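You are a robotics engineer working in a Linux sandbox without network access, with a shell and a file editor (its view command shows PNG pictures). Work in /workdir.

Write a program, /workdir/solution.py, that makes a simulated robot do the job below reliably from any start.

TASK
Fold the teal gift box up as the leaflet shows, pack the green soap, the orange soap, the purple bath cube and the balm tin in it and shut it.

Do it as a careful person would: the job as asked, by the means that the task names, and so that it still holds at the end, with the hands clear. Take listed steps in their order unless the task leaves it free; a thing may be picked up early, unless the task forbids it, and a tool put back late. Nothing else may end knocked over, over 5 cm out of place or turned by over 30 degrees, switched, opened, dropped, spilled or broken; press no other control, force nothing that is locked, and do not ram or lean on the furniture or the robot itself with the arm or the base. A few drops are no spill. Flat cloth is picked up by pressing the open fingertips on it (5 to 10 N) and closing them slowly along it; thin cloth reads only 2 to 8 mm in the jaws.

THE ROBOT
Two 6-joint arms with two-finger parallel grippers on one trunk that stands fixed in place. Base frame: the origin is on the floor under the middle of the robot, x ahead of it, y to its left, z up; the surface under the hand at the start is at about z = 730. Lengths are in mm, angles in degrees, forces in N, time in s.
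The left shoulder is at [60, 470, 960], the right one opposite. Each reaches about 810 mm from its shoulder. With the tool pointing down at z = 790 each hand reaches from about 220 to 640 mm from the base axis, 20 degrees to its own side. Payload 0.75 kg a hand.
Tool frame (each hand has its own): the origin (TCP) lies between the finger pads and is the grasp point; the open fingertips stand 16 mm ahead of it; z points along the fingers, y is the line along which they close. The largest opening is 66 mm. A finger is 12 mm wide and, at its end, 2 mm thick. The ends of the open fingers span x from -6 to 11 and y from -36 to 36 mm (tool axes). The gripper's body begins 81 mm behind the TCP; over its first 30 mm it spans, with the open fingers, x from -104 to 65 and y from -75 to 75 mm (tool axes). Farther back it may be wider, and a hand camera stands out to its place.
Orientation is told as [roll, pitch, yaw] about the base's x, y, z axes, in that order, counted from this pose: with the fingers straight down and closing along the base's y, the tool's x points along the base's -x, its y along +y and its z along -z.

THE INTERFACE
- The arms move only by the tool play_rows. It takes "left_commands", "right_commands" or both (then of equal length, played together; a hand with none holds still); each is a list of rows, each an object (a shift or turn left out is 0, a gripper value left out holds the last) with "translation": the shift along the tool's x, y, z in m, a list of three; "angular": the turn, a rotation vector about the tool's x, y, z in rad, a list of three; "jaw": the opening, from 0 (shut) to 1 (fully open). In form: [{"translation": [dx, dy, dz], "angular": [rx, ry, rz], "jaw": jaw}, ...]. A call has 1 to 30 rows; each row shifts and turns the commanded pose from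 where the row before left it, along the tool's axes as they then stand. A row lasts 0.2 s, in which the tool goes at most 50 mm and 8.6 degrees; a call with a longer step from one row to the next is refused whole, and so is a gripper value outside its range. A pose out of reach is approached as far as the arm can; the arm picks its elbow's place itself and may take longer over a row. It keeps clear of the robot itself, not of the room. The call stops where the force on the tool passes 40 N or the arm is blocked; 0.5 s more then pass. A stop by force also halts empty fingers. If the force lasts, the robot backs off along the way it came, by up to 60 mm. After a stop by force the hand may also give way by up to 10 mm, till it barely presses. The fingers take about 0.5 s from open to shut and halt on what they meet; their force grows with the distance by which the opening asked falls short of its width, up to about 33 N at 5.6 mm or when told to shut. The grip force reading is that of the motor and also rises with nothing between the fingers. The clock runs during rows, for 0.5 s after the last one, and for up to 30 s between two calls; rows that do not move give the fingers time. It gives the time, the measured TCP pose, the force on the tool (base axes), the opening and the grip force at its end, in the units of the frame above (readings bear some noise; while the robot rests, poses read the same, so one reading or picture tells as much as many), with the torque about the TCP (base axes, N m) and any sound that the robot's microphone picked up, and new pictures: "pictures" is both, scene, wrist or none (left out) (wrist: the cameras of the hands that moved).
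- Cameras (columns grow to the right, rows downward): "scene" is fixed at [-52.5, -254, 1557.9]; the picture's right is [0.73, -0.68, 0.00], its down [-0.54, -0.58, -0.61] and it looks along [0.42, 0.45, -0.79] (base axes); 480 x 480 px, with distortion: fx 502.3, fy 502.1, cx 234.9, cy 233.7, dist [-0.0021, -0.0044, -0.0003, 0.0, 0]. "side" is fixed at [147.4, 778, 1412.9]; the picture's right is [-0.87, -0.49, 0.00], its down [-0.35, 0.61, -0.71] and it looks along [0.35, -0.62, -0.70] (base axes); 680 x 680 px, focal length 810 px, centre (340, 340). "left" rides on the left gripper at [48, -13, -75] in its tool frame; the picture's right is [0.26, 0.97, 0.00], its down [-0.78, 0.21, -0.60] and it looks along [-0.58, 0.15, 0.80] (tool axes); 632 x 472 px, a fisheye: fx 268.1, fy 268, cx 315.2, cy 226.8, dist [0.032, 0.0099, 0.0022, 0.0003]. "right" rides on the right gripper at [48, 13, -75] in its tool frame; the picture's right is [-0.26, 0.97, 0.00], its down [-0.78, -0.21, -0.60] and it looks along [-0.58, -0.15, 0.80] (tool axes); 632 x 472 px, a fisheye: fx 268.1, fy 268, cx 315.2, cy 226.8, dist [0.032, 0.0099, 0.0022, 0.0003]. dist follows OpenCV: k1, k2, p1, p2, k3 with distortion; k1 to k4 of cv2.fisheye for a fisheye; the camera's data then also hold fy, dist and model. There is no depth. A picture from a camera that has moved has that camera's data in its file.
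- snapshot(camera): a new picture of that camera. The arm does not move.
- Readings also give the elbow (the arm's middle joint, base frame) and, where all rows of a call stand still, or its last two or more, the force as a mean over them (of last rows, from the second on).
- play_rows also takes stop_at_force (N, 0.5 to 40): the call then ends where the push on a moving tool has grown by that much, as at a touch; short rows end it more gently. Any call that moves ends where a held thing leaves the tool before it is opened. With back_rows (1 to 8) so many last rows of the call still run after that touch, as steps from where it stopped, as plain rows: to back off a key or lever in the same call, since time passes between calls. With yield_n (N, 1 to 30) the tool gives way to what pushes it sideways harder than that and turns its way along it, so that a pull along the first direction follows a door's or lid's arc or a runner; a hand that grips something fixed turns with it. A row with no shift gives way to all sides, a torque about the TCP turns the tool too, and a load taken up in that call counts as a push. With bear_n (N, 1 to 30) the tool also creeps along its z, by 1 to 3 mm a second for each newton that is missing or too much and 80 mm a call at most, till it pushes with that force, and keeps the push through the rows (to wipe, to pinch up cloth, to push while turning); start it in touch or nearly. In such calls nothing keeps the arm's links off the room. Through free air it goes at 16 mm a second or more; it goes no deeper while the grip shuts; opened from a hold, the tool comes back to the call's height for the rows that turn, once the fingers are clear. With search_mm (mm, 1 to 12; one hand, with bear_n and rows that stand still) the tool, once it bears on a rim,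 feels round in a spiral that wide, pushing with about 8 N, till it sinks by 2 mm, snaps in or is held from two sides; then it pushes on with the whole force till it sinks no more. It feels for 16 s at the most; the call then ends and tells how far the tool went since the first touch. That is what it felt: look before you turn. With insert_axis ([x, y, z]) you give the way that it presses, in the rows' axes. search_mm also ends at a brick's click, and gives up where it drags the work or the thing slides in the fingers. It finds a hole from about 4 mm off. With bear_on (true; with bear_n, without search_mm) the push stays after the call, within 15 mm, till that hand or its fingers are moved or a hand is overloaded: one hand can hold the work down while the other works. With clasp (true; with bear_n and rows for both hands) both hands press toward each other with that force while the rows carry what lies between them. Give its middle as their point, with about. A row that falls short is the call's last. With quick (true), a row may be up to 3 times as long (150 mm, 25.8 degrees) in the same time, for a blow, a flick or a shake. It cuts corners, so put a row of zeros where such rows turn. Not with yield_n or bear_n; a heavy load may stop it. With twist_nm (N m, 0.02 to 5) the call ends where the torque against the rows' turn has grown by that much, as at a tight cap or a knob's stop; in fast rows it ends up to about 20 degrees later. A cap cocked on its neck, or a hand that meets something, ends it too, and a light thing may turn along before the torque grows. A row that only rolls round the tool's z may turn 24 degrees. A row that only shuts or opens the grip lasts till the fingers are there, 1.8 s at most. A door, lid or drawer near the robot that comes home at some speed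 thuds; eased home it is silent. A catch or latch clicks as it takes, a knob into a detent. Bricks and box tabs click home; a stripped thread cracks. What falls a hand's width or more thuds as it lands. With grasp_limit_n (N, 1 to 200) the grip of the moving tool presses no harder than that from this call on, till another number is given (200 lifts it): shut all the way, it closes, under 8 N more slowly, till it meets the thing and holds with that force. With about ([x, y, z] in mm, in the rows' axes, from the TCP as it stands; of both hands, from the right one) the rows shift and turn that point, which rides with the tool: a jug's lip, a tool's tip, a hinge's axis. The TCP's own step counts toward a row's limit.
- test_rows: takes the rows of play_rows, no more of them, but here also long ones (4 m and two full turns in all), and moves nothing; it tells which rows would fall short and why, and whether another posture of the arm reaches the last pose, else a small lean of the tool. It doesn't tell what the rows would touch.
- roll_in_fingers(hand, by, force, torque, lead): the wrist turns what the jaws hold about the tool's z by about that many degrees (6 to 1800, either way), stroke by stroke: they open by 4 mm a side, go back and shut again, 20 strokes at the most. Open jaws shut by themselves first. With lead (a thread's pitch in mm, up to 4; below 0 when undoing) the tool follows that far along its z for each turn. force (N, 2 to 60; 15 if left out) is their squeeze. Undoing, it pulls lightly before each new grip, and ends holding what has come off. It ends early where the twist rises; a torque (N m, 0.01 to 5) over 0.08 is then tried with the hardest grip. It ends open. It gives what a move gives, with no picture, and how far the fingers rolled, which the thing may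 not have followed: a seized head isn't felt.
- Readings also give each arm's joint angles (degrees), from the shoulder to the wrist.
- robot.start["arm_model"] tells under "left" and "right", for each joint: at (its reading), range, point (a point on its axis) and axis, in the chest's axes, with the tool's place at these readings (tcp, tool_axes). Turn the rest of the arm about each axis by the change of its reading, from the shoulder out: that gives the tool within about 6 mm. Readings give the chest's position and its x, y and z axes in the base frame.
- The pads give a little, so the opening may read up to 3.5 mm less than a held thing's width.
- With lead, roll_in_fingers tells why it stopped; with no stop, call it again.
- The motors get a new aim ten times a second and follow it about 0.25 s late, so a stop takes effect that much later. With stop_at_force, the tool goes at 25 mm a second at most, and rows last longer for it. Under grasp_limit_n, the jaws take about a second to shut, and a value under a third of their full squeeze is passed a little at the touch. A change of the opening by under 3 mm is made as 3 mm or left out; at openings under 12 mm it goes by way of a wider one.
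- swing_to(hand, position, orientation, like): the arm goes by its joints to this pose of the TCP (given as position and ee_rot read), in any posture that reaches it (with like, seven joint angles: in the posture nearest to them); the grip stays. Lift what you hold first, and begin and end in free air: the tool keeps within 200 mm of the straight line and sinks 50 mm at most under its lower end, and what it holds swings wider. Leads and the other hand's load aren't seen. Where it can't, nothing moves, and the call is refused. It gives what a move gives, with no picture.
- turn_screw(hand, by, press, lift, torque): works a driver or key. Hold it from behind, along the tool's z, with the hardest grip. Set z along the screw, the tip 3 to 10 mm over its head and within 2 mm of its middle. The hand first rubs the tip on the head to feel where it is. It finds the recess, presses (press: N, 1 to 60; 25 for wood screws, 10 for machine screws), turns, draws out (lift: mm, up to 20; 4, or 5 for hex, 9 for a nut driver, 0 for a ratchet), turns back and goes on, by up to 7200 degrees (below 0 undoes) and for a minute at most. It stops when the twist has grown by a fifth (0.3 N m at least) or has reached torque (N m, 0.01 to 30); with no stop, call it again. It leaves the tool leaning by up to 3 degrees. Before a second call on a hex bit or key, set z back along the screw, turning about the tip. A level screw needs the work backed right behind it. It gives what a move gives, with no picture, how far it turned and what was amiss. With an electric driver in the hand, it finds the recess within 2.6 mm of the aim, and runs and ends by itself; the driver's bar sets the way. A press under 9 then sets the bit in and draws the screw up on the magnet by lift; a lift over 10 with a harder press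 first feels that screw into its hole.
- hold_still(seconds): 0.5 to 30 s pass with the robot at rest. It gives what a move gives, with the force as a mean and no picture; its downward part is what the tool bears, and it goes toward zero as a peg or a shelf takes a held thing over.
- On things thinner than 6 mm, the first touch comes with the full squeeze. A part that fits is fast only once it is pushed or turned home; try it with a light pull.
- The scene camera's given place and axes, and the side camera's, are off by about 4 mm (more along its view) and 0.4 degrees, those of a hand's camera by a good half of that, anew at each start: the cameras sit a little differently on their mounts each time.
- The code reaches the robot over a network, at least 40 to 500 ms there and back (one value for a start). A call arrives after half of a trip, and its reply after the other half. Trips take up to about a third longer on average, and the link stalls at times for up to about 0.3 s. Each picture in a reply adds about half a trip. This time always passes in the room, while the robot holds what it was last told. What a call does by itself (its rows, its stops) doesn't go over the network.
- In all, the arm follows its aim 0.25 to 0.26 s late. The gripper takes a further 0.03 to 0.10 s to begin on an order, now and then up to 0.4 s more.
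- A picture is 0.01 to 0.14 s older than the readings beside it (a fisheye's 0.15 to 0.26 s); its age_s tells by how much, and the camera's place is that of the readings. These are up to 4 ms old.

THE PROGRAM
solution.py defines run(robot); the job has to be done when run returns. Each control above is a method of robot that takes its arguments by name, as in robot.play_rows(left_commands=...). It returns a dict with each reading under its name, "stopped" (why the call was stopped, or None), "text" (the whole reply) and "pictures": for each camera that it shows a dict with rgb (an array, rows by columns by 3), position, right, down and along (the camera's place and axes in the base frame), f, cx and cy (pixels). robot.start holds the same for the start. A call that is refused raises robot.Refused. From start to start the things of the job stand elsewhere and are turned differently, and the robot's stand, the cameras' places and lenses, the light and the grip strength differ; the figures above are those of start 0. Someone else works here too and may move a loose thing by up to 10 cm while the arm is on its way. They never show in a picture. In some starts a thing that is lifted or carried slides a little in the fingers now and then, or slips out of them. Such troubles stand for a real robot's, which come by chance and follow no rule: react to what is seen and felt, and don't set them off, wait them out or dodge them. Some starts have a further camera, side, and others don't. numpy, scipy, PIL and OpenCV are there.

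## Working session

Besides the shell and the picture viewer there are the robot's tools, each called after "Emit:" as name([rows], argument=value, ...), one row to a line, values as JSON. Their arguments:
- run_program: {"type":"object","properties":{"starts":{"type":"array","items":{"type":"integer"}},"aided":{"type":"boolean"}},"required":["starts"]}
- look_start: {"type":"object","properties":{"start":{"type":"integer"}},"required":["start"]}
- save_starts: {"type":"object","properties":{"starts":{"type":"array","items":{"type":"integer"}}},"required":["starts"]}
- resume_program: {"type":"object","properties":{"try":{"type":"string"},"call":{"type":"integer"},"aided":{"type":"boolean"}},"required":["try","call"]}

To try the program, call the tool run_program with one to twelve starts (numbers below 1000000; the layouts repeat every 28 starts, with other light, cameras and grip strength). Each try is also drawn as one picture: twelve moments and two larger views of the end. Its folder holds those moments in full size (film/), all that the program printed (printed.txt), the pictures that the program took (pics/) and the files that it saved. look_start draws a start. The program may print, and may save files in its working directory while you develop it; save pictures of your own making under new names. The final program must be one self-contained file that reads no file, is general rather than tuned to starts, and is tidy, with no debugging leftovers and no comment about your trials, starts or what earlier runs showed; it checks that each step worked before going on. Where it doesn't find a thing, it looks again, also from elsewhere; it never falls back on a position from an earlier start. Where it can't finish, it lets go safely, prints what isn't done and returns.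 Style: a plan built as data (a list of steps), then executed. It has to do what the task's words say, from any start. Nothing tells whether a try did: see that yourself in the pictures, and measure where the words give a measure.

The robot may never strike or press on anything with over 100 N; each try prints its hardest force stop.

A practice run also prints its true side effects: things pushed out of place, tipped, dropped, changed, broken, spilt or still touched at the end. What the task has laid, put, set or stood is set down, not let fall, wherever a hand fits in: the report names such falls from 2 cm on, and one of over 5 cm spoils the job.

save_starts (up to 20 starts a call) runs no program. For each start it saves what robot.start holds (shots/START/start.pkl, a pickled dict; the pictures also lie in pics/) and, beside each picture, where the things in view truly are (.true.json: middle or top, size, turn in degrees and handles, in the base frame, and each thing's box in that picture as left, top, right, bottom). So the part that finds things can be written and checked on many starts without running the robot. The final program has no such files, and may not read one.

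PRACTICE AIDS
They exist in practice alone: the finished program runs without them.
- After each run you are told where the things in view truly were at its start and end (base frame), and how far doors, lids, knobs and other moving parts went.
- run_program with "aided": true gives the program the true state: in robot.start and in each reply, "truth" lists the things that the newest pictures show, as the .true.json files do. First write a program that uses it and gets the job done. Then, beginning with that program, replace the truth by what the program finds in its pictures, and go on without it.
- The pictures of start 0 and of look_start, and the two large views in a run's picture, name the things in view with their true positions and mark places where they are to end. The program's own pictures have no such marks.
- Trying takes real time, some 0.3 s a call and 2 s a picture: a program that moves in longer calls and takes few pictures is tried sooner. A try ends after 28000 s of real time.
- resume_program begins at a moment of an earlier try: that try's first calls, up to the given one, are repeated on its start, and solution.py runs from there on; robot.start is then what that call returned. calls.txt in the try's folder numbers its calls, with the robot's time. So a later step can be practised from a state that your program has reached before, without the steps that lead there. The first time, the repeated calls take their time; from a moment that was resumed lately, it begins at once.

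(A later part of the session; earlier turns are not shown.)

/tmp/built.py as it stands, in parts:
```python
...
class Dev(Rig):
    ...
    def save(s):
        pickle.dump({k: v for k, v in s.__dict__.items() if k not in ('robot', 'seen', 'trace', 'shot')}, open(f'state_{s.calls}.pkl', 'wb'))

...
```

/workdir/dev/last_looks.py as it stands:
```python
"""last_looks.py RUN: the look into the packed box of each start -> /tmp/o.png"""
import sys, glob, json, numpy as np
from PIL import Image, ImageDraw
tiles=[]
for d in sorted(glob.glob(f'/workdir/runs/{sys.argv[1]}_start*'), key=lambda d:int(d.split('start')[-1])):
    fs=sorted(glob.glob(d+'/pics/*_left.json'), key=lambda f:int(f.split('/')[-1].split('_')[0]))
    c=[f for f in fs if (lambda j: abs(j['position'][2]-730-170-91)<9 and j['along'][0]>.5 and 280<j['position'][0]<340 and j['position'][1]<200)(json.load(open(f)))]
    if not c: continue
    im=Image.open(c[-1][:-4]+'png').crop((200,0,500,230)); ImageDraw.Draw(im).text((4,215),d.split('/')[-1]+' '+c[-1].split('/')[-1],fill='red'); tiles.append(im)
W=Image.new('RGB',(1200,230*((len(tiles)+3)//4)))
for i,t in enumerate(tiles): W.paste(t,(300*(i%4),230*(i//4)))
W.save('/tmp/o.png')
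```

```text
truly, at the end (base frame, mm): teal gift box middle [334.0, 184.0, 731.0], turned 0.0 degrees; green soap middle [306.0, 160.0, 741.0], turned 88.0 degrees; orange soap middle [366.0, 165.0, 741.0], turned 92.0 degrees; purple bath cube middle [303.0, 220.0, 741.0], turned 0.0 degrees; balm tin middle [367.0, 221.0, 741.0], turned 72.0 degrees; teal gift box left back ear middle [272.0, 242.0, 758.0], turned to 89.5 degrees (shut 90.0, open 0.0); teal gift box left lid wing middle [248.0, 187.0, 763.0], turned to 93.4 degrees (shut 90.0, open 0.0); teal gift box lid middle [334.0, 190.0, 783.0], turned to 93.8 degrees (shut 90.0, open 0.0); teal gift box left side middle [243.0, 184.0, 758.0], turned to 89.7 degrees (shut 90.0, open 0.0); teal gift box back wall middle [334.0, 245.0, 758.0], turned to 87.9 degrees (shut 90.0, open 0.0); teal gift box wall top middle [334.0, 127.0, 785.0], turned to 94.6 degrees (shut 90.0, open 0.0); teal gift box left front ear middle [272.0, 127.0, 758.0], turned to 89.6 degrees (shut 90.0, open 0.0); teal gift box lid flap middle [334.0, 133.0, 759.0], turned to 86.1 degrees (shut 90.0, open 0.0); teal gift box inner wall middle [334.0, 129.0, 758.0], turned to 84.6 degrees (shut 90.0, open 0.0); teal gift box front wall middle [334.0, 124.0, 758.0], turned to 89.5 degrees (shut 90.0, open 0.0); teal gift box right side middle [425.0, 184.0, 758.0], turned to 89.9 degrees (shut 90.0, open 0.0)
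truly, parts that move: teal gift box left front ear turns from 90 (shut) to 0 (open) degrees: -0 at the start, -7.9 to 150.7 on the way, 89.6 at the end; teal gift box inner wall turns from 90 (shut) to 0 (open) degrees: 0 at the start, 0 to 138.3 on the way, 84.6 at the end; teal gift box wall top turns from 90 (shut) to 0 (open) degrees: 0 at the start, -2.3 to 96.8 on the way, 94.6 at the end; teal gift box front wall turns from 90 (shut) to 0 (open) degrees: -0 at the start, -4.3 to 90.5 on the way, 89.5 at the end; teal gift box left side turns from 90 (shut) to 0 (open) degrees: -0 at the start, -0 to 144.6 on the way, 89.7 at the end; teal gift box right front ear turns from 90 (shut) to 0 (open) degrees: -0 at the start, -11.6 to 147.5 on the way, 89.6 at the end; teal gift box left back ear turns from 90 (shut) to 0 (open) degrees: 0 at the start, -8.1 to 152.2 on the way, 89.5 at the end; teal gift box left lid wing turns from 90 (shut) to 0 (open) degrees: 0 at the start, 0 to 159.4 on the way, 93.4 at the end
The box is folded, packed and shut.

start 117: the program ran to its end; ended at 1436 s after 690 calls; force stops 0; side effects: none; picture: runs/080_start117/film.png
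truly, at the start (base frame, mm): teal gift box middle [371.0, 217.0, 731.0], turned 169.0 degrees; green soap middle [381.0, -214.0, 747.0], turned 107.0 degrees; teal gift box inside top [371.0, 216.0, 732.0], turned 169.0 degrees; orange soap middle [443.0, -111.0, 747.0], turned 100.0 degrees; purple bath cube middle [361.0, -130.0, 747.0], turned 109.0 degrees; balm tin middle [462.0, -195.0, 747.0], turned 103.0 degrees; bamboo soap board middle [412.0, -163.0, 734.0], turned 103.0 degrees; teal gift box lid flap middle [323.0, -27.0, 731.0], turned to -0.0 degrees (shut 90.0, open 0.0); teal gift box lid middle [339.0, 51.0, 731.0], turned to -0.0 degrees (shut 90.0, open 0.0); teal gift box back wall middle [355.0, 132.0, 731.0], turned to -0.0 degrees (shut 90.0, open 0.0); teal gift box right lid wing middle [233.0, 68.0, 731.0], turned to 0.0 degrees (shut 90.0, open 0.0); teal gift box left lid wing middle [444.0, 27.0, 731.0], turned to 0.0 degrees (shut 90.0, open 0.0); teal gift box right back ear middle [239.0, 155.0, 731.0], turned to 0.0 degrees (shut 90.0, open 0.0); teal gift box left back ear middle [470.0, 110.0, 731.0], turned to 0.0 degrees (shut 90.0, open 0.0); teal gift box right side middle [255.0, 240.0, 731.0], turned to -0.0 degrees (shut 90.0, open 0.0); teal gift box left side middle [487.0, 194.0, 731.0], turned to -0.0 degrees (shut 90.0, open 0.0)
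truly, at the end (base frame, mm): teal gift box middle [340.0, 187.0, 731.0], turned 0.0 degrees; green soap middle [310.0, 170.0, 741.0], turned -89.0 degrees; teal gift box inside top [340.0, 188.0, 732.0], turned 0.0 degrees; orange soap middle [374.0, 167.0, 741.0], turned -89.0 degrees; purple bath cube middle [310.0, 220.0, 741.0], turned -89.0 degrees; balm tin middle [373.0, 223.0, 741.0], turned 163.0 degrees; teal gift box wall top middle [340.0, 129.0, 785.0], turned to 94.6 degrees (shut 90.0, open 0.0); teal gift box left lid wing middle [253.0, 190.0, 764.0], turned to 91.7 degrees (shut 90.0, open 0.0); teal gift box lid middle [340.0, 193.0, 784.0], turned to 93.3 degrees (shut 90.0, open 0.0); teal gift box left side middle [249.0, 187.0, 758.0], turned to 90.2 degrees (shut 90.0, open 0.0); teal gift box lid flap middle [340.0, 136.0, 760.0], turned to 86.6 degrees (shut 90.0, open 0.0); teal gift box inner wall middle [340.0, 132.0, 758.0], turned to 84.6 degrees (shut 90.0, open 0.0); teal gift box front wall middle [340.0, 127.0, 758.0], turned to 89.5 degrees (shut 90.0, open 0.0); teal gift box left back ear middle [278.0, 245.0, 758.0], turned to 89.5 degrees (shut 90.0, open 0.0); teal gift box back wall middle [340.0, 248.0, 758.0], turned to 87.8 degrees (shut 90.0, open 0.0); teal gift box right lid wing middle [427.0, 189.0, 764.0], turned to 91.1 degrees (shut 90.0, open 0.0)
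truly, parts that move: teal gift box lid flap turns from 90 (shut) to 0 (open) degrees: -0 at the start, -0 to 112.2 on the way, 86.6 at the end; teal gift box lid turns from 90 (shut) to 0 (open) degrees: -0 at the start, -8.5 to 93.3 on the way, 93.3 at the end; teal gift box back wall turns from 90 (shut) to 0 (open) degrees: -0 at the start, -2.7 to 90.5 on the way, 87.8 at the end; teal gift box right lid wing turns from 90 (shut) to 0 (open) degrees: 0 at the start, 0 to 159.9 on the way, 91.1 at the end; teal gift box left lid wing turns from 90 (shut) to 0 (open) degrees: 0 at the start, 0 to 156.6 on the way, 91.7 at the end; teal gift box right back ear turns from 90 (shut) to 0 (open) degrees: 0 at the start, -14.9 to 149.8 on the way, 89.5 at the end; teal gift box left back ear turns from 90 (shut) to 0 (open) degrees: 0 at the start, -9.5 to 152.8 on the way, 89.5 at the end; teal gift box right side turns from 90 (shut) to 0 (open) degrees: -0 at the start, -0 to 148 on the way, 90.1 at the end
stand up the lid flap: the jaws didn't shut on the card
The box is folded, packed and shut.

start 118: the program ran to its end; ended at 1809 s after 831 calls; force stops 0; side effects: none; picture: runs/080_start118/film.png
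truly, at the start (base frame, mm): teal gift box middle [325.0, 149.0, 731.0], turned -97.0 degrees; green soap middle [378.0, -237.0, 747.0], turned -139.0 degrees; teal gift box inside top [327.0, 149.0, 732.0], turned -97.0 degrees; orange soap middle [259.0, -222.0, 747.0], turned -146.0 degrees; purple bath cube middle [309.0, -289.0, 747.0], turned -137.0 degrees; balm tin middle [327.0, -170.0, 747.0], turned -143.0 degrees; teal gift box right side middle [310.0, 32.0, 731.0], turned to -0.0 degrees (shut 90.0, open 0.0); teal gift box right back ear middle [395.0, 21.0, 731.0], turned to 0.0 degrees (shut 90.0, open 0.0); teal gift box back wall middle [411.0, 138.0, 731.0], turned to -0.0 degrees (shut 90.0, open 0.0); teal gift box right front ear middle [224.0, 43.0, 731.0], turned to -0.0 degrees (shut 90.0, open 0.0); teal gift box right lid wing middle [483.0, 20.0, 731.0], turned to 0.0 degrees (shut 90.0, open 0.0); teal gift box front wall middle [239.0, 160.0, 731.0], turned to -0.0 degrees (shut 90.0, open 0.0); teal gift box lid middle [494.0, 127.0, 731.0], turned to -0.0 degrees (shut 90.0, open 0.0); bamboo soap board middle [318.0, -229.0, 734.0], turned -143.0 degrees; teal gift box wall top middle [210.0, 164.0, 731.0], turned to -0.0 degrees (shut 90.0, open 0.0); teal gift box inner wall middle [182.0, 167.0, 731.0], turned to -0.0 degrees (shut 90.0, open 0.0)
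truly, at the end (base frame, mm): teal gift box middle [338.0, 181.0, 731.0], turned 1.0 degrees; green soap middle [310.0, 159.0, 741.0], turned -89.0 degrees; teal gift box inside top [338.0, 182.0, 732.0], turned 1.0 degrees; orange soap middle [371.0, 163.0, 741.0], turned 91.0 degrees; purple bath cube middle [308.0, 215.0, 741.0], turned 90.0 degrees; balm tin middle [367.0, 219.0, 741.0], turned -83.0 degrees; teal gift box back wall middle [337.0, 241.0, 758.0], turned to 87.8 degrees (shut 90.0, open 0.0); teal gift box lid middle [338.0, 186.0, 784.0], turned to 93.0 degrees (shut 90.0, open 0.0); teal gift box left back ear middle [275.0, 237.0, 758.0], turned to 89.5 degrees (shut 90.0, open 0.0); teal gift box right back ear middle [399.0, 239.0, 758.0], turned to 89.5 degrees (shut 90.0, open 0.0); teal gift box left lid wing middle [251.0, 182.0, 764.0], turned to 92.5 degrees (shut 90.0, open 0.0); teal gift box left side middle [247.0, 180.0, 758.0], turned to 90.0 degrees (shut 90.0, open 0.0); teal gift box wall top middle [338.0, 123.0, 785.0], turned to 94.4 degrees (shut 90.0, open 0.0); teal gift box right lid wing middle [425.0, 184.0, 764.0], turned to 90.4 degrees (shut 90.0, open 0.0); teal gift box lid flap middle [338.0, 129.0, 760.0], turned to 86.8 degrees (shut 90.0, open 0.0); teal gift box inner wall middle [338.0, 126.0, 758.0], turned to 84.8 degrees (shut 90.0, open 0.0)
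truly, parts that move: teal gift box right side turns from 90 (shut) to 0 (open) degrees: -0 at the start, -0 to 146.2 on the way, 89.8 at the end; teal gift box right back ear turns from 90 (shut) to 0 (open) degrees: 0 at the start, -11.2 to 148.5 on the way, 89.5 at the end; teal gift box back wall turns from 90 (shut) to 0 (open) degrees: -0 at the start, -2.2 to 90.4 on the way, 87.8 at the end; teal gift box right front ear turns from 90 (shut) to 0 (open) degrees: -0 at the start, -10.9 to 145.6 on the way, 89.6 at the end; teal gift box right lid wing turns from 90 (shut) to 0 (open) degrees: 0 at the start, 0 to 161.9 on the way, 90.4 at the end; teal gift box front wall turns from 90 (shut) to 0 (open) degrees: -0 at the start, -3.4 to 90.5 on the way, 89.5 at the end; teal gift box lid turns from 90 (shut) to 0 (open) degrees: -0 at the start, -8.1 to 93 on the way, 93 at the end; teal gift box wall top turns from 90 (shut) to 0 (open) degrees: -0 at the start, -2.6 to 96.3 on the way, 94.4 at the end
stand up the lid flap: the jaws didn't shut on the card
pack the orange soap: the orange soap has slipped out
pack the green soap: the green soap has slipped out
The box is folded, packed and shut.

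start 122: the program ran to its end; ended at 1350 s after 677 calls; force stops 0; side effects: none; picture: runs/080_start122/film.png
truly, at the start (base frame, mm): teal gift box middle [433.0, 150.0, 731.0], turned 178.0 degrees; green soap middle [415.0, -200.0, 747.0], turned -35.0 degrees; teal gift box inside top [432.0, 149.0, 732.0], turned 178.0 degrees; orange soap middle [430.0, -320.0, 747.0], turned -42.0 degrees; purple bath cube middle [482.0, -254.0, 747.0], turned -33.0 degrees; balm tin middle [363.0, -266.0, 747.0], turned -39.0 degrees; teal gift box right back ear middle [312.0, 68.0, 731.0], turned to 0.0 degrees (shut 90.0, open 0.0); teal gift box right side middle [315.0, 154.0, 731.0], turned to -0.0 degrees (shut 90.0, open 0.0); teal gift box back wall middle [430.0, 63.0, 731.0], turned to -0.0 degrees (shut 90.0, open 0.0); teal gift box right lid wing middle [319.0, -19.0, 731.0], turned to 0.0 degrees (shut 90.0, open 0.0); teal gift box lid middle [427.0, -19.0, 731.0], turned to -0.0 degrees (shut 90.0, open 0.0); teal gift box right front ear middle [318.0, 241.0, 731.0], turned to -0.0 degrees (shut 90.0, open 0.0); bamboo soap board middle [422.0, -260.0, 734.0], turned -39.0 degrees; teal gift box front wall middle [435.0, 237.0, 731.0], turned to -0.0 degrees (shut 90.0, open 0.0); teal gift box lid flap middle [424.0, -98.0, 731.0], turned to -0.0 degrees (shut 90.0, open 0.0); teal gift box left back ear middle [547.0, 60.0, 731.0], turned to 0.0 degrees (shut 90.0, open 0.0)
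truly, at the end (base frame, mm): teal gift box middle [339.0, 185.0, 731.0], turned 0.0 degrees; green soap middle [310.0, 170.0, 741.0], turned 93.0 degrees; teal gift box inside top [339.0, 186.0, 732.0], turned 0.0 degrees; orange soap middle [371.0, 164.0, 741.0], turned -91.0 degrees; purple bath cube middle [310.0, 222.0, 741.0], turned -92.0 degrees; balm tin middle [369.0, 221.0, 741.0], turned 23.0 degrees; teal gift box left lid wing middle [252.0, 187.0, 764.0], turned to 90.4 degrees (shut 90.0, open 0.0); teal gift box wall top middle [340.0, 128.0, 785.0], turned to 93.4 degrees (shut 90.0, open 0.0); teal gift box lid middle [339.0, 191.0, 784.0], turned to 93.4 degrees (shut 90.0, open 0.0); teal gift box left front ear middle [278.0, 127.0, 758.0], turned to 89.6 degrees (shut 90.0, open 0.0); teal gift box left side middle [248.0, 185.0, 758.0], turned to 89.6 degrees (shut 90.0, open 0.0); teal gift box lid flap middle [340.0, 134.0, 760.0], turned to 86.5 degrees (shut 90.0, open 0.0); teal gift box inner wall middle [340.0, 130.0, 758.0], turned to 85.9 degrees (shut 90.0, open 0.0); teal gift box front wall middle [340.0, 125.0, 758.0], turned to 89.5 degrees (shut 90.0, open 0.0); teal gift box left back ear middle [277.0, 242.0, 758.0], turned to 89.5 degrees (shut 90.0, open 0.0); teal gift box back wall middle [339.0, 246.0, 758.0], turned to 87.8 degrees (shut 90.0, open 0.0)
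truly, parts that move: teal gift box right back ear turns from 90 (shut) to 0 (open) degrees: 0 at the start, -8.9 to 150.6 on the way, 89.5 at the end; teal gift box right side turns from 90 (shut) to 0 (open) degrees: -0 at the start, -0 to 145 on the way, 89.7 at the end; teal gift box back wall turns from 90 (shut) to 0 (open) degrees: -0 at the start, -2.4 to 90.5 on the way, 87.8 at the end; teal gift box right lid wing turns from 90 (shut) to 0 (open) degrees: 0 at the start, 0 to 159.6 on the way, 91 at the end; teal gift box lid turns from 90 (shut) to 0 (open) degrees: -0 at the start, -7.3 to 93.4 on the way, 93.4 at the end; teal gift box right front ear turns from 90 (shut) to 0 (open) degrees: -0 at the start, -8.6 to 149.1 on the way, 89.6 at the end; teal gift box front wall turns from 90 (shut) to 0 (open) degrees: -0 at the start, -2.7 to 90.5 on the way, 89.5 at the end; teal gift box lid flap turns from 90 (shut) to 0 (open) degrees: -0 at the start, -0 to 111.3 on the way, 86.5 at the end
The box is folded, packed and shut.
```

```bash
cd /workdir && sed -i 's/730-170-91)<9/730-170-91)<12/' dev/last_looks.py && python3 dev/last_looks.py 080 && cp /tmp/o.png /tmp/looks.png && python3 - <<'E'
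import glob
from PIL import Image, ImageDraw
ds=sorted(glob.glob('/workdir/runs/080_start*'), key=lambda d:int(d.split('start')[-1]))
W=Image.new('RGB',(1280,780))
for i,d in enumerate(ds):
    f=sorted(glob.glob(d+'/film/*.png'))[-1]; im=Image.open(f).convert('RGB'); im.thumbnail((320,260)); ImageDraw.Draw(im).text((4,4),d.split('/')[-1],fill='red'); W.paste(im,(320*(i%4),260*(i//4)))
W.save('/tmp/ends.png')
E
```

```text
(no output)
```

View /tmp/looks.png

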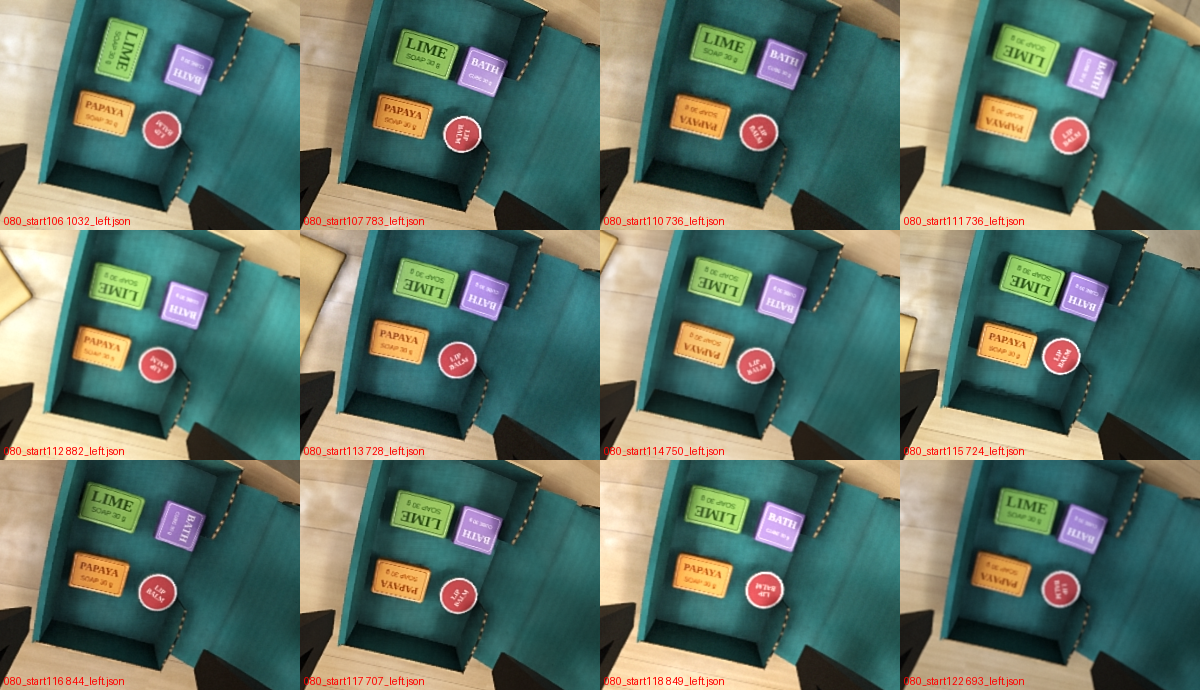

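View /tmp/ends.png

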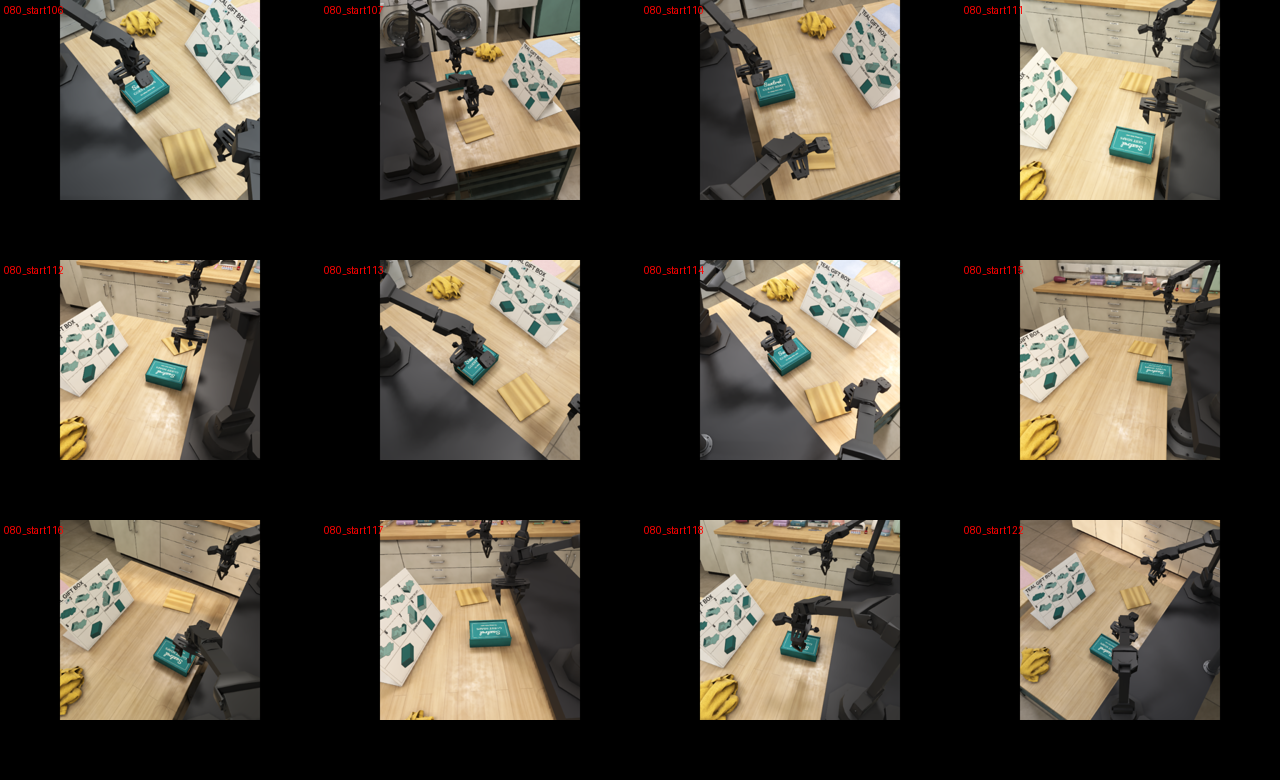

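Emit:
run_program(starts=[136,137,155,159])

```text
start 136: the program ran to its end; ended at 1758 s after 790 calls; force stops 0; side effects: none; picture: runs/081_start136/film.png
truly, at the start (base frame, mm): teal gift box middle [494.0, 263.0, 731.0], turned -8.0 degrees; green soap middle [410.0, -122.0, 747.0], turned 88.0 degrees; teal gift box inside top [494.0, 264.0, 732.0], turned -8.0 degrees; orange soap middle [502.0, -45.0, 747.0], turned 81.0 degrees; purple bath cube middle [419.0, -36.0, 747.0], turned 90.0 degrees; balm tin middle [493.0, -130.0, 747.0], turned 84.0 degrees; bamboo soap board middle [456.0, -83.0, 734.0], turned 84.0 degrees; teal gift box left front ear middle [366.0, 193.0, 731.0], turned to -0.0 degrees (shut 90.0, open 0.0); teal gift box left side middle [377.0, 279.0, 731.0], turned to -0.0 degrees (shut 90.0, open 0.0); teal gift box wall top middle [479.0, 148.0, 731.0], turned to 0.0 degrees (shut 90.0, open 0.0); teal gift box inner wall middle [475.0, 119.0, 731.0], turned to 0.0 degrees (shut 90.0, open 0.0); teal gift box front wall middle [483.0, 177.0, 731.0], turned to -0.0 degrees (shut 90.0, open 0.0); teal gift box left back ear middle [389.0, 364.0, 731.0], turned to 0.0 degrees (shut 90.0, open 0.0); teal gift box back wall middle [506.0, 349.0, 731.0], turned to -0.0 degrees (shut 90.0, open 0.0); teal gift box right front ear middle [599.0, 161.0, 731.0], turned to -0.0 degrees (shut 90.0, open 0.0); teal gift box left lid wing middle [411.0, 449.0, 731.0], turned to 0.0 degrees (shut 90.0, open 0.0)
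truly, at the end (base frame, mm): teal gift box middle [339.0, 180.0, 731.0], turned 0.0 degrees; green soap middle [310.0, 169.0, 741.0], turned -91.0 degrees; teal gift box inside top [339.0, 181.0, 732.0], turned 0.0 degrees; orange soap middle [371.0, 160.0, 741.0], turned 91.0 degrees; purple bath cube middle [309.0, 215.0, 741.0], turned -90.0 degrees; balm tin middle [373.0, 216.0, 741.0], turned -7.0 degrees; teal gift box wall top middle [338.0, 123.0, 785.0], turned to 91.3 degrees (shut 90.0, open 0.0); teal gift box left lid wing middle [252.0, 184.0, 764.0], turned to 91.3 degrees (shut 90.0, open 0.0); teal gift box lid middle [339.0, 186.0, 784.0], turned to 93.0 degrees (shut 90.0, open 0.0); teal gift box left side middle [249.0, 181.0, 758.0], turned to 91.4 degrees (shut 90.0, open 0.0); teal gift box lid flap middle [339.0, 129.0, 760.0], turned to 86.8 degrees (shut 90.0, open 0.0); teal gift box inner wall middle [339.0, 126.0, 758.0], turned to 87.9 degrees (shut 90.0, open 0.0); teal gift box front wall middle [338.0, 120.0, 758.0], turned to 89.5 degrees (shut 90.0, open 0.0); teal gift box left back ear middle [278.0, 238.0, 757.0], turned to 89.6 degrees (shut 90.0, open 0.0); teal gift box back wall middle [339.0, 241.0, 758.0], turned to 87.8 degrees (shut 90.0, open 0.0); teal gift box right lid wing middle [427.0, 182.0, 764.0], turned to 89.2 degrees (shut 90.0, open 0.0)
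truly, parts that move: teal gift box left front ear turns from 90 (shut) to 0 (open) degrees: -0 at the start, -8.8 to 147.3 on the way, 89.6 at the end; teal gift box left side turns from 90 (shut) to 0 (open) degrees: -0 at the start, -0 to 145.1 on the way, 91.4 at the end; teal gift box wall top turns from 90 (shut) to 0 (open) degrees: 0 at the start, -2.6 to 92.9 on the way, 91.3 at the end; teal gift box inner wall turns from 90 (shut) to 0 (open) degrees: 0 at the start, 0 to 136.7 on the way, 87.9 at the end; teal gift box front wall turns from 90 (shut) to 0 (open) degrees: -0 at the start, -5.4 to 90.5 on the way, 89.5 at the end; teal gift box left back ear turns from 90 (shut) to 0 (open) degrees: 0 at the start, -9 to 151.1 on the way, 89.6 at the end; teal gift box back wall turns from 90 (shut) to 0 (open) degrees: -0 at the start, -2.3 to 90.5 on the way, 87.8 at the end; teal gift box right front ear turns from 90 (shut) to 0 (open) degrees: -0 at the start, -12.4 to 147.6 on the way, 89.6 at the end
The box is folded, packed and shut.

start 137: the program ran to its end; ended at 1543 s after 795 calls; force stops 0; side effects: none; picture: runs/081_start137/film.png
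truly, at the start (base frame, mm): teal gift box middle [442.0, 369.0, 731.0], turned -10.0 degrees; green soap middle [360.0, -48.0, 747.0], turned 67.0 degrees; teal gift box inside top [442.0, 370.0, 732.0], turned -10.0 degrees; orange soap middle [473.0, -10.0, 747.0], turned 60.0 degrees; purple bath cube middle [399.0, 28.0, 747.0], turned 69.0 degrees; balm tin middle [434.0, -86.0, 747.0], turned 63.0 degrees; teal gift box front wall middle [427.0, 284.0, 731.0], turned to -0.0 degrees (shut 90.0, open 0.0); teal gift box wall top middle [422.0, 255.0, 731.0], turned to -0.0 degrees (shut 90.0, open 0.0); teal gift box inner wall middle [417.0, 226.0, 731.0], turned to 0.0 degrees (shut 90.0, open 0.0); teal gift box left front ear middle [311.0, 304.0, 731.0], turned to -0.0 degrees (shut 90.0, open 0.0); teal gift box left side middle [325.0, 390.0, 731.0], turned to -0.0 degrees (shut 90.0, open 0.0); teal gift box right front ear middle [543.0, 263.0, 731.0], turned to -0.0 degrees (shut 90.0, open 0.0); teal gift box right side middle [558.0, 349.0, 731.0], turned to -0.0 degrees (shut 90.0, open 0.0); teal gift box back wall middle [457.0, 454.0, 731.0], turned to -0.0 degrees (shut 90.0, open 0.0); teal gift box left back ear middle [341.0, 474.0, 731.0], turned to 0.0 degrees (shut 90.0, open 0.0); teal gift box right back ear middle [573.0, 433.0, 731.0], turned to 0.0 degrees (shut 90.0, open 0.0)
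truly, at the end (base frame, mm): teal gift box middle [342.0, 187.0, 731.0], turned 0.0 degrees; green soap middle [311.0, 164.0, 741.0], turned -87.0 degrees; teal gift box inside top [341.0, 188.0, 732.0], turned 0.0 degrees; orange soap middle [371.0, 173.0, 741.0], turned -177.0 degrees; purple bath cube middle [309.0, 223.0, 741.0], turned 1.0 degrees; balm tin middle [372.0, 220.0, 741.0], turned -175.0 degrees; teal gift box wall top middle [342.0, 130.0, 785.0], turned to 94.4 degrees (shut 90.0, open 0.0); teal gift box left lid wing middle [255.0, 189.0, 764.0], turned to 93.4 degrees (shut 90.0, open 0.0); teal gift box lid middle [341.0, 193.0, 784.0], turned to 93.3 degrees (shut 90.0, open 0.0); teal gift box left side middle [251.0, 187.0, 758.0], turned to 90.2 degrees (shut 90.0, open 0.0); teal gift box lid flap middle [342.0, 136.0, 760.0], turned to 86.6 degrees (shut 90.0, open 0.0); teal gift box inner wall middle [342.0, 132.0, 758.0], turned to 84.8 degrees (shut 90.0, open 0.0); teal gift box front wall middle [342.0, 127.0, 758.0], turned to 89.5 degrees (shut 90.0, open 0.0); teal gift box left back ear middle [279.0, 244.0, 758.0], turned to 89.5 degrees (shut 90.0, open 0.0); teal gift box back wall middle [341.0, 248.0, 758.0], turned to 87.8 degrees (shut 90.0, open 0.0); teal gift box right lid wing middle [429.0, 190.0, 764.0], turned to 90.1 degrees (shut 90.0, open 0.0)
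truly, parts that move: teal gift box front wall turns from 90 (shut) to 0 (open) degrees: -0 at the start, -3.5 to 90.6 on the way, 89.5 at the end; teal gift box wall top turns from 90 (shut) to 0 (open) degrees: -0 at the start, -3.1 to 95.9 on the way, 94.4 at the end; teal gift box inner wall turns from 90 (shut) to 0 (open) degrees: 0 at the start, 0 to 141.2 on the way, 84.8 at the end; teal gift box left front ear turns from 90 (shut) to 0 (open) degrees: -0 at the start, -9.7 to 151.4 on the way, 89.6 at the end; teal gift box left side turns from 90 (shut) to 0 (open) degrees: -0 at the start, -0 to 145.6 on the way, 90.2 at the end; teal gift box right front ear turns from 90 (shut) to 0 (open) degrees: -0 at the start, -11.9 to 147.9 on the way, 89.6 at the end; teal gift box right side turns from 90 (shut) to 0 (open) degrees: -0 at the start, -0 to 146.6 on the way, 90.2 at the end; teal gift box back wall turns from 90 (shut) to 0 (open) degrees: -0 at the start, -2.4 to 90.5 on the way, 87.8 at the end
The box is folded, packed and shut.

start 155: the program ran to its end; ended at 1454 s after 714 calls; force stops 0; side effects: none; picture: runs/081_start155/film.png
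truly, at the start (base frame, mm): teal gift box middle [446.0, 249.0, 731.0], turned 1.0 degrees; green soap middle [330.0, -125.0, 747.0], turned 44.0 degrees; teal gift box inside top [446.0, 250.0, 732.0], turned 1.0 degrees; orange soap middle [450.0, -134.0, 747.0], turned 37.0 degrees; purple bath cube middle [395.0, -70.0, 747.0], turned 46.0 degrees; balm tin middle [384.0, -190.0, 747.0], turned 40.0 degrees; bamboo soap board middle [390.0, -130.0, 734.0], turned 40.0 degrees; teal gift box left front ear middle [329.0, 161.0, 731.0], turned to -0.0 degrees (shut 90.0, open 0.0); teal gift box left side middle [328.0, 248.0, 731.0], turned to -0.0 degrees (shut 90.0, open 0.0); teal gift box wall top middle [447.0, 133.0, 731.0], turned to 0.0 degrees (shut 90.0, open 0.0); teal gift box front wall middle [447.0, 162.0, 731.0], turned to -0.0 degrees (shut 90.0, open 0.0); teal gift box inner wall middle [448.0, 104.0, 731.0], turned to 0.0 degrees (shut 90.0, open 0.0); teal gift box left back ear middle [327.0, 334.0, 731.0], turned to 0.0 degrees (shut 90.0, open 0.0); teal gift box back wall middle [445.0, 336.0, 731.0], turned to -0.0 degrees (shut 90.0, open 0.0); teal gift box right front ear middle [565.0, 164.0, 731.0], turned to -0.0 degrees (shut 90.0, open 0.0); teal gift box right side middle [564.0, 250.0, 731.0], turned to -0.0 degrees (shut 90.0, open 0.0)
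truly, at the end (base frame, mm): teal gift box middle [344.0, 183.0, 731.0], turned 1.0 degrees; green soap middle [314.0, 161.0, 741.0], turned 90.0 degrees; teal gift box inside top [344.0, 184.0, 732.0], turned 1.0 degrees; orange soap middle [376.0, 165.0, 741.0], turned 89.0 degrees; purple bath cube middle [311.0, 216.0, 741.0], turned -178.0 degrees; balm tin middle [373.0, 221.0, 741.0], turned -80.0 degrees; teal gift box wall top middle [345.0, 125.0, 785.0], turned to 91.3 degrees (shut 90.0, open 0.0); teal gift box left lid wing middle [258.0, 184.0, 764.0], turned to 93.3 degrees (shut 90.0, open 0.0); teal gift box lid middle [344.0, 188.0, 784.0], turned to 93.2 degrees (shut 90.0, open 0.0); teal gift box left front ear middle [283.0, 124.0, 758.0], turned to 89.6 degrees (shut 90.0, open 0.0); teal gift box left side middle [253.0, 181.0, 758.0], turned to 89.8 degrees (shut 90.0, open 0.0); teal gift box lid flap middle [345.0, 131.0, 760.0], turned to 86.7 degrees (shut 90.0, open 0.0); teal gift box inner wall middle [345.0, 128.0, 758.0], turned to 87.9 degrees (shut 90.0, open 0.0); teal gift box front wall middle [345.0, 123.0, 758.0], turned to 89.5 degrees (shut 90.0, open 0.0); teal gift box left back ear middle [280.0, 239.0, 758.0], turned to 89.5 degrees (shut 90.0, open 0.0); teal gift box back wall middle [343.0, 243.0, 758.0], turned to 87.8 degrees (shut 90.0, open 0.0)
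truly, parts that move: teal gift box left front ear turns from 90 (shut) to 0 (open) degrees: -0 at the start, -9.3 to 150.6 on the way, 89.6 at the end; teal gift box left side turns from 90 (shut) to 0 (open) degrees: -0 at the start, -0 to 145.4 on the way, 89.8 at the end; teal gift box wall top turns from 90 (shut) to 0 (open) degrees: 0 at the start, -2.6 to 92.7 on the way, 91.3 at the end; teal gift box front wall turns from 90 (shut) to 0 (open) degrees: -0 at the start, -2.9 to 90.5 on the way, 89.5 at the end; teal gift box inner wall turns from 90 (shut) to 0 (open) degrees: 0 at the start, 0 to 142.5 on the way, 87.9 at the end; teal gift box left back ear turns from 90 (shut) to 0 (open) degrees: 0 at the start, -9.5 to 151.3 on the way, 89.5 at the end; teal gift box back wall turns from 90 (shut) to 0 (open) degrees: -0 at the start, -1.9 to 90.5 on the way, 87.8 at the end; teal gift box right front ear turns from 90 (shut) to 0 (open) degrees: -0 at the start, -12 to 149.3 on the way, 89.6 at the end
The box is folded, packed and shut.

start 159: the program ran to its end; ended at 1589 s after 833 calls; force stops 0; side effects: none; picture: runs/081_start159/film.png
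truly, at the start (base frame, mm): teal gift box middle [380.0, 225.0, 731.0], turned -8.0 degrees; green soap middle [463.0, -88.0, 747.0], turned -146.0 degrees; teal gift box inside top [380.0, 226.0, 732.0], turned -8.0 degrees; orange soap middle [346.0, -58.0, 747.0], turned -153.0 degrees; purple bath cube middle [388.0, -131.0, 747.0], turned -144.0 degrees; balm tin middle [421.0, -15.0, 747.0], turned -150.0 degrees; teal gift box front wall middle [368.0, 139.0, 731.0], turned to -0.0 degrees (shut 90.0, open 0.0); teal gift box wall top middle [364.0, 110.0, 731.0], turned to -0.0 degrees (shut 90.0, open 0.0); teal gift box inner wall middle [360.0, 81.0, 731.0], turned to 0.0 degrees (shut 90.0, open 0.0); teal gift box left side middle [263.0, 241.0, 731.0], turned to -0.0 degrees (shut 90.0, open 0.0); teal gift box left front ear middle [251.0, 155.0, 731.0], turned to -0.0 degrees (shut 90.0, open 0.0); teal gift box right side middle [497.0, 209.0, 731.0], turned to -0.0 degrees (shut 90.0, open 0.0); teal gift box right front ear middle [485.0, 123.0, 731.0], turned to -0.0 degrees (shut 90.0, open 0.0); teal gift box back wall middle [392.0, 311.0, 731.0], turned to -0.0 degrees (shut 90.0, open 0.0); bamboo soap board middle [404.0, -73.0, 734.0], turned -150.0 degrees; teal gift box left back ear middle [275.0, 326.0, 731.0], turned to 0.0 degrees (shut 90.0, open 0.0)
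truly, at the end (base frame, mm): teal gift box middle [340.0, 190.0, 731.0], turned 1.0 degrees; green soap middle [313.0, 172.0, 741.0], turned -90.0 degrees; teal gift box inside top [340.0, 191.0, 732.0], turned 1.0 degrees; purple bath cube middle [307.0, 226.0, 741.0], turned 2.0 degrees; balm tin middle [373.0, 224.0, 741.0], turned 1.0 degrees; teal gift box wall top middle [341.0, 132.0, 785.0], turned to 88.8 degrees (shut 90.0, open 0.0); teal gift box left lid wing middle [253.0, 192.0, 763.0], turned to 89.2 degrees (shut 90.0, open 0.0); teal gift box lid middle [340.0, 196.0, 784.0], turned to 93.6 degrees (shut 90.0, open 0.0); teal gift box left front ear middle [279.0, 132.0, 758.0], turned to 89.6 degrees (shut 90.0, open 0.0); teal gift box left side middle [249.0, 189.0, 758.0], turned to 89.6 degrees (shut 90.0, open 0.0); teal gift box lid flap middle [341.0, 139.0, 759.0], turned to 86.3 degrees (shut 90.0, open 0.0); teal gift box inner wall middle [341.0, 135.0, 759.0], turned to 90.4 degrees (shut 90.0, open 0.0); teal gift box front wall middle [341.0, 130.0, 758.0], turned to 89.5 degrees (shut 90.0, open 0.0); teal gift box left back ear middle [277.0, 247.0, 758.0], turned to 89.5 degrees (shut 90.0, open 0.0); teal gift box back wall middle [340.0, 251.0, 758.0], turned to 87.8 degrees (shut 90.0, open 0.0); teal gift box right back ear middle [402.0, 248.0, 758.0], turned to 89.5 degrees (shut 90.0, open 0.0)
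truly, parts that move: teal gift box front wall turns from 90 (shut) to 0 (open) degrees: -0 at the start, -2.6 to 90.5 on the way, 89.5 at the end; teal gift box wall top turns from 90 (shut) to 0 (open) degrees: -0 at the start, -2.1 to 90.3 on the way, 88.8 at the end; teal gift box inner wall turns from 90 (shut) to 0 (open) degrees: 0 at the start, 0 to 137.8 on the way, 90.4 at the end; teal gift box left side turns from 90 (shut) to 0 (open) degrees: -0 at the start, -0 to 146.1 on the way, 89.6 at the end; teal gift box left front ear turns from 90 (shut) to 0 (open) degrees: -0 at the start, -10.8 to 150.8 on the way, 89.6 at the end; teal gift box right side turns from 90 (shut) to 0 (open) degrees: -0 at the start, -0 to 145.5 on the way, 89.6 at the end; teal gift box right front ear turns from 90 (shut) to 0 (open) degrees: -0 at the start, -9.6 to 145.7 on the way, 89.6 at the end; teal gift box back wall turns from 90 (shut) to 0 (open) degrees: -0 at the start, -2.8 to 90.5 on the way, 87.8 at the end
The box is folded, packed and shut.
```

```bash
cd /workdir && md5sum solution.py dev/final_080.py runs/080_start106/solution.py runs/081_start159/solution.py && grep -nE "open\(|pickle|truth|imwrite" solution.py; python3 dev/last_looks.py 081; cat runs/080_start*/printed.txt runs/081_start*/printed.txt | sort | uniq -c
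```

```text
735ea71c288c734ca2b1805749b62ebb  solution.py
735ea71c288c734ca2b1805749b62ebb  dev/final_080.py
735ea71c288c734ca2b1805749b62ebb  runs/080_start106/solution.py
735ea71c288c734ca2b1805749b62ebb  runs/081_start159/solution.py
     16 The box is folded, packed and shut.
      1 pack the green soap: the green soap has slipped out
      1 pack the orange soap: the orange soap has slipped out
      1 pack the purple bath cube: the purple bath cube isn't where it was
      2 roll the front wall over and lock it: the right hand is held off its place
      3 stand up the lid flap: the jaws didn't shut on the card
      1 stand up the right lid wing: the left arm was stopped
```

View /tmp/o.png

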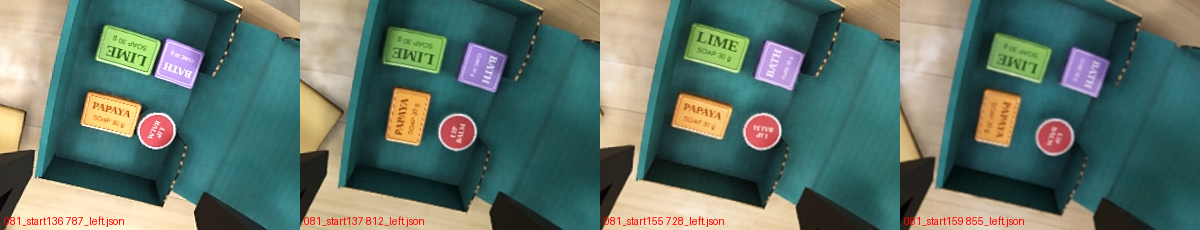

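```bash
cd /workdir && md5sum solution.py dev/final_080.py && python3 -m py_compile solution.py && echo compiled && wc -l solution.py && (grep -nE "\bopen\(|pickle|np\.load|imread|imwrite|\"truth\"" solution.py || echo "no file access or truth use")
```

```text
735ea71c288c734ca2b1805749b62ebb  solution.py
735ea71c288c734ca2b1805749b62ebb  dev/final_080.py
compiled
2162 solution.py
no file access or truth use
```

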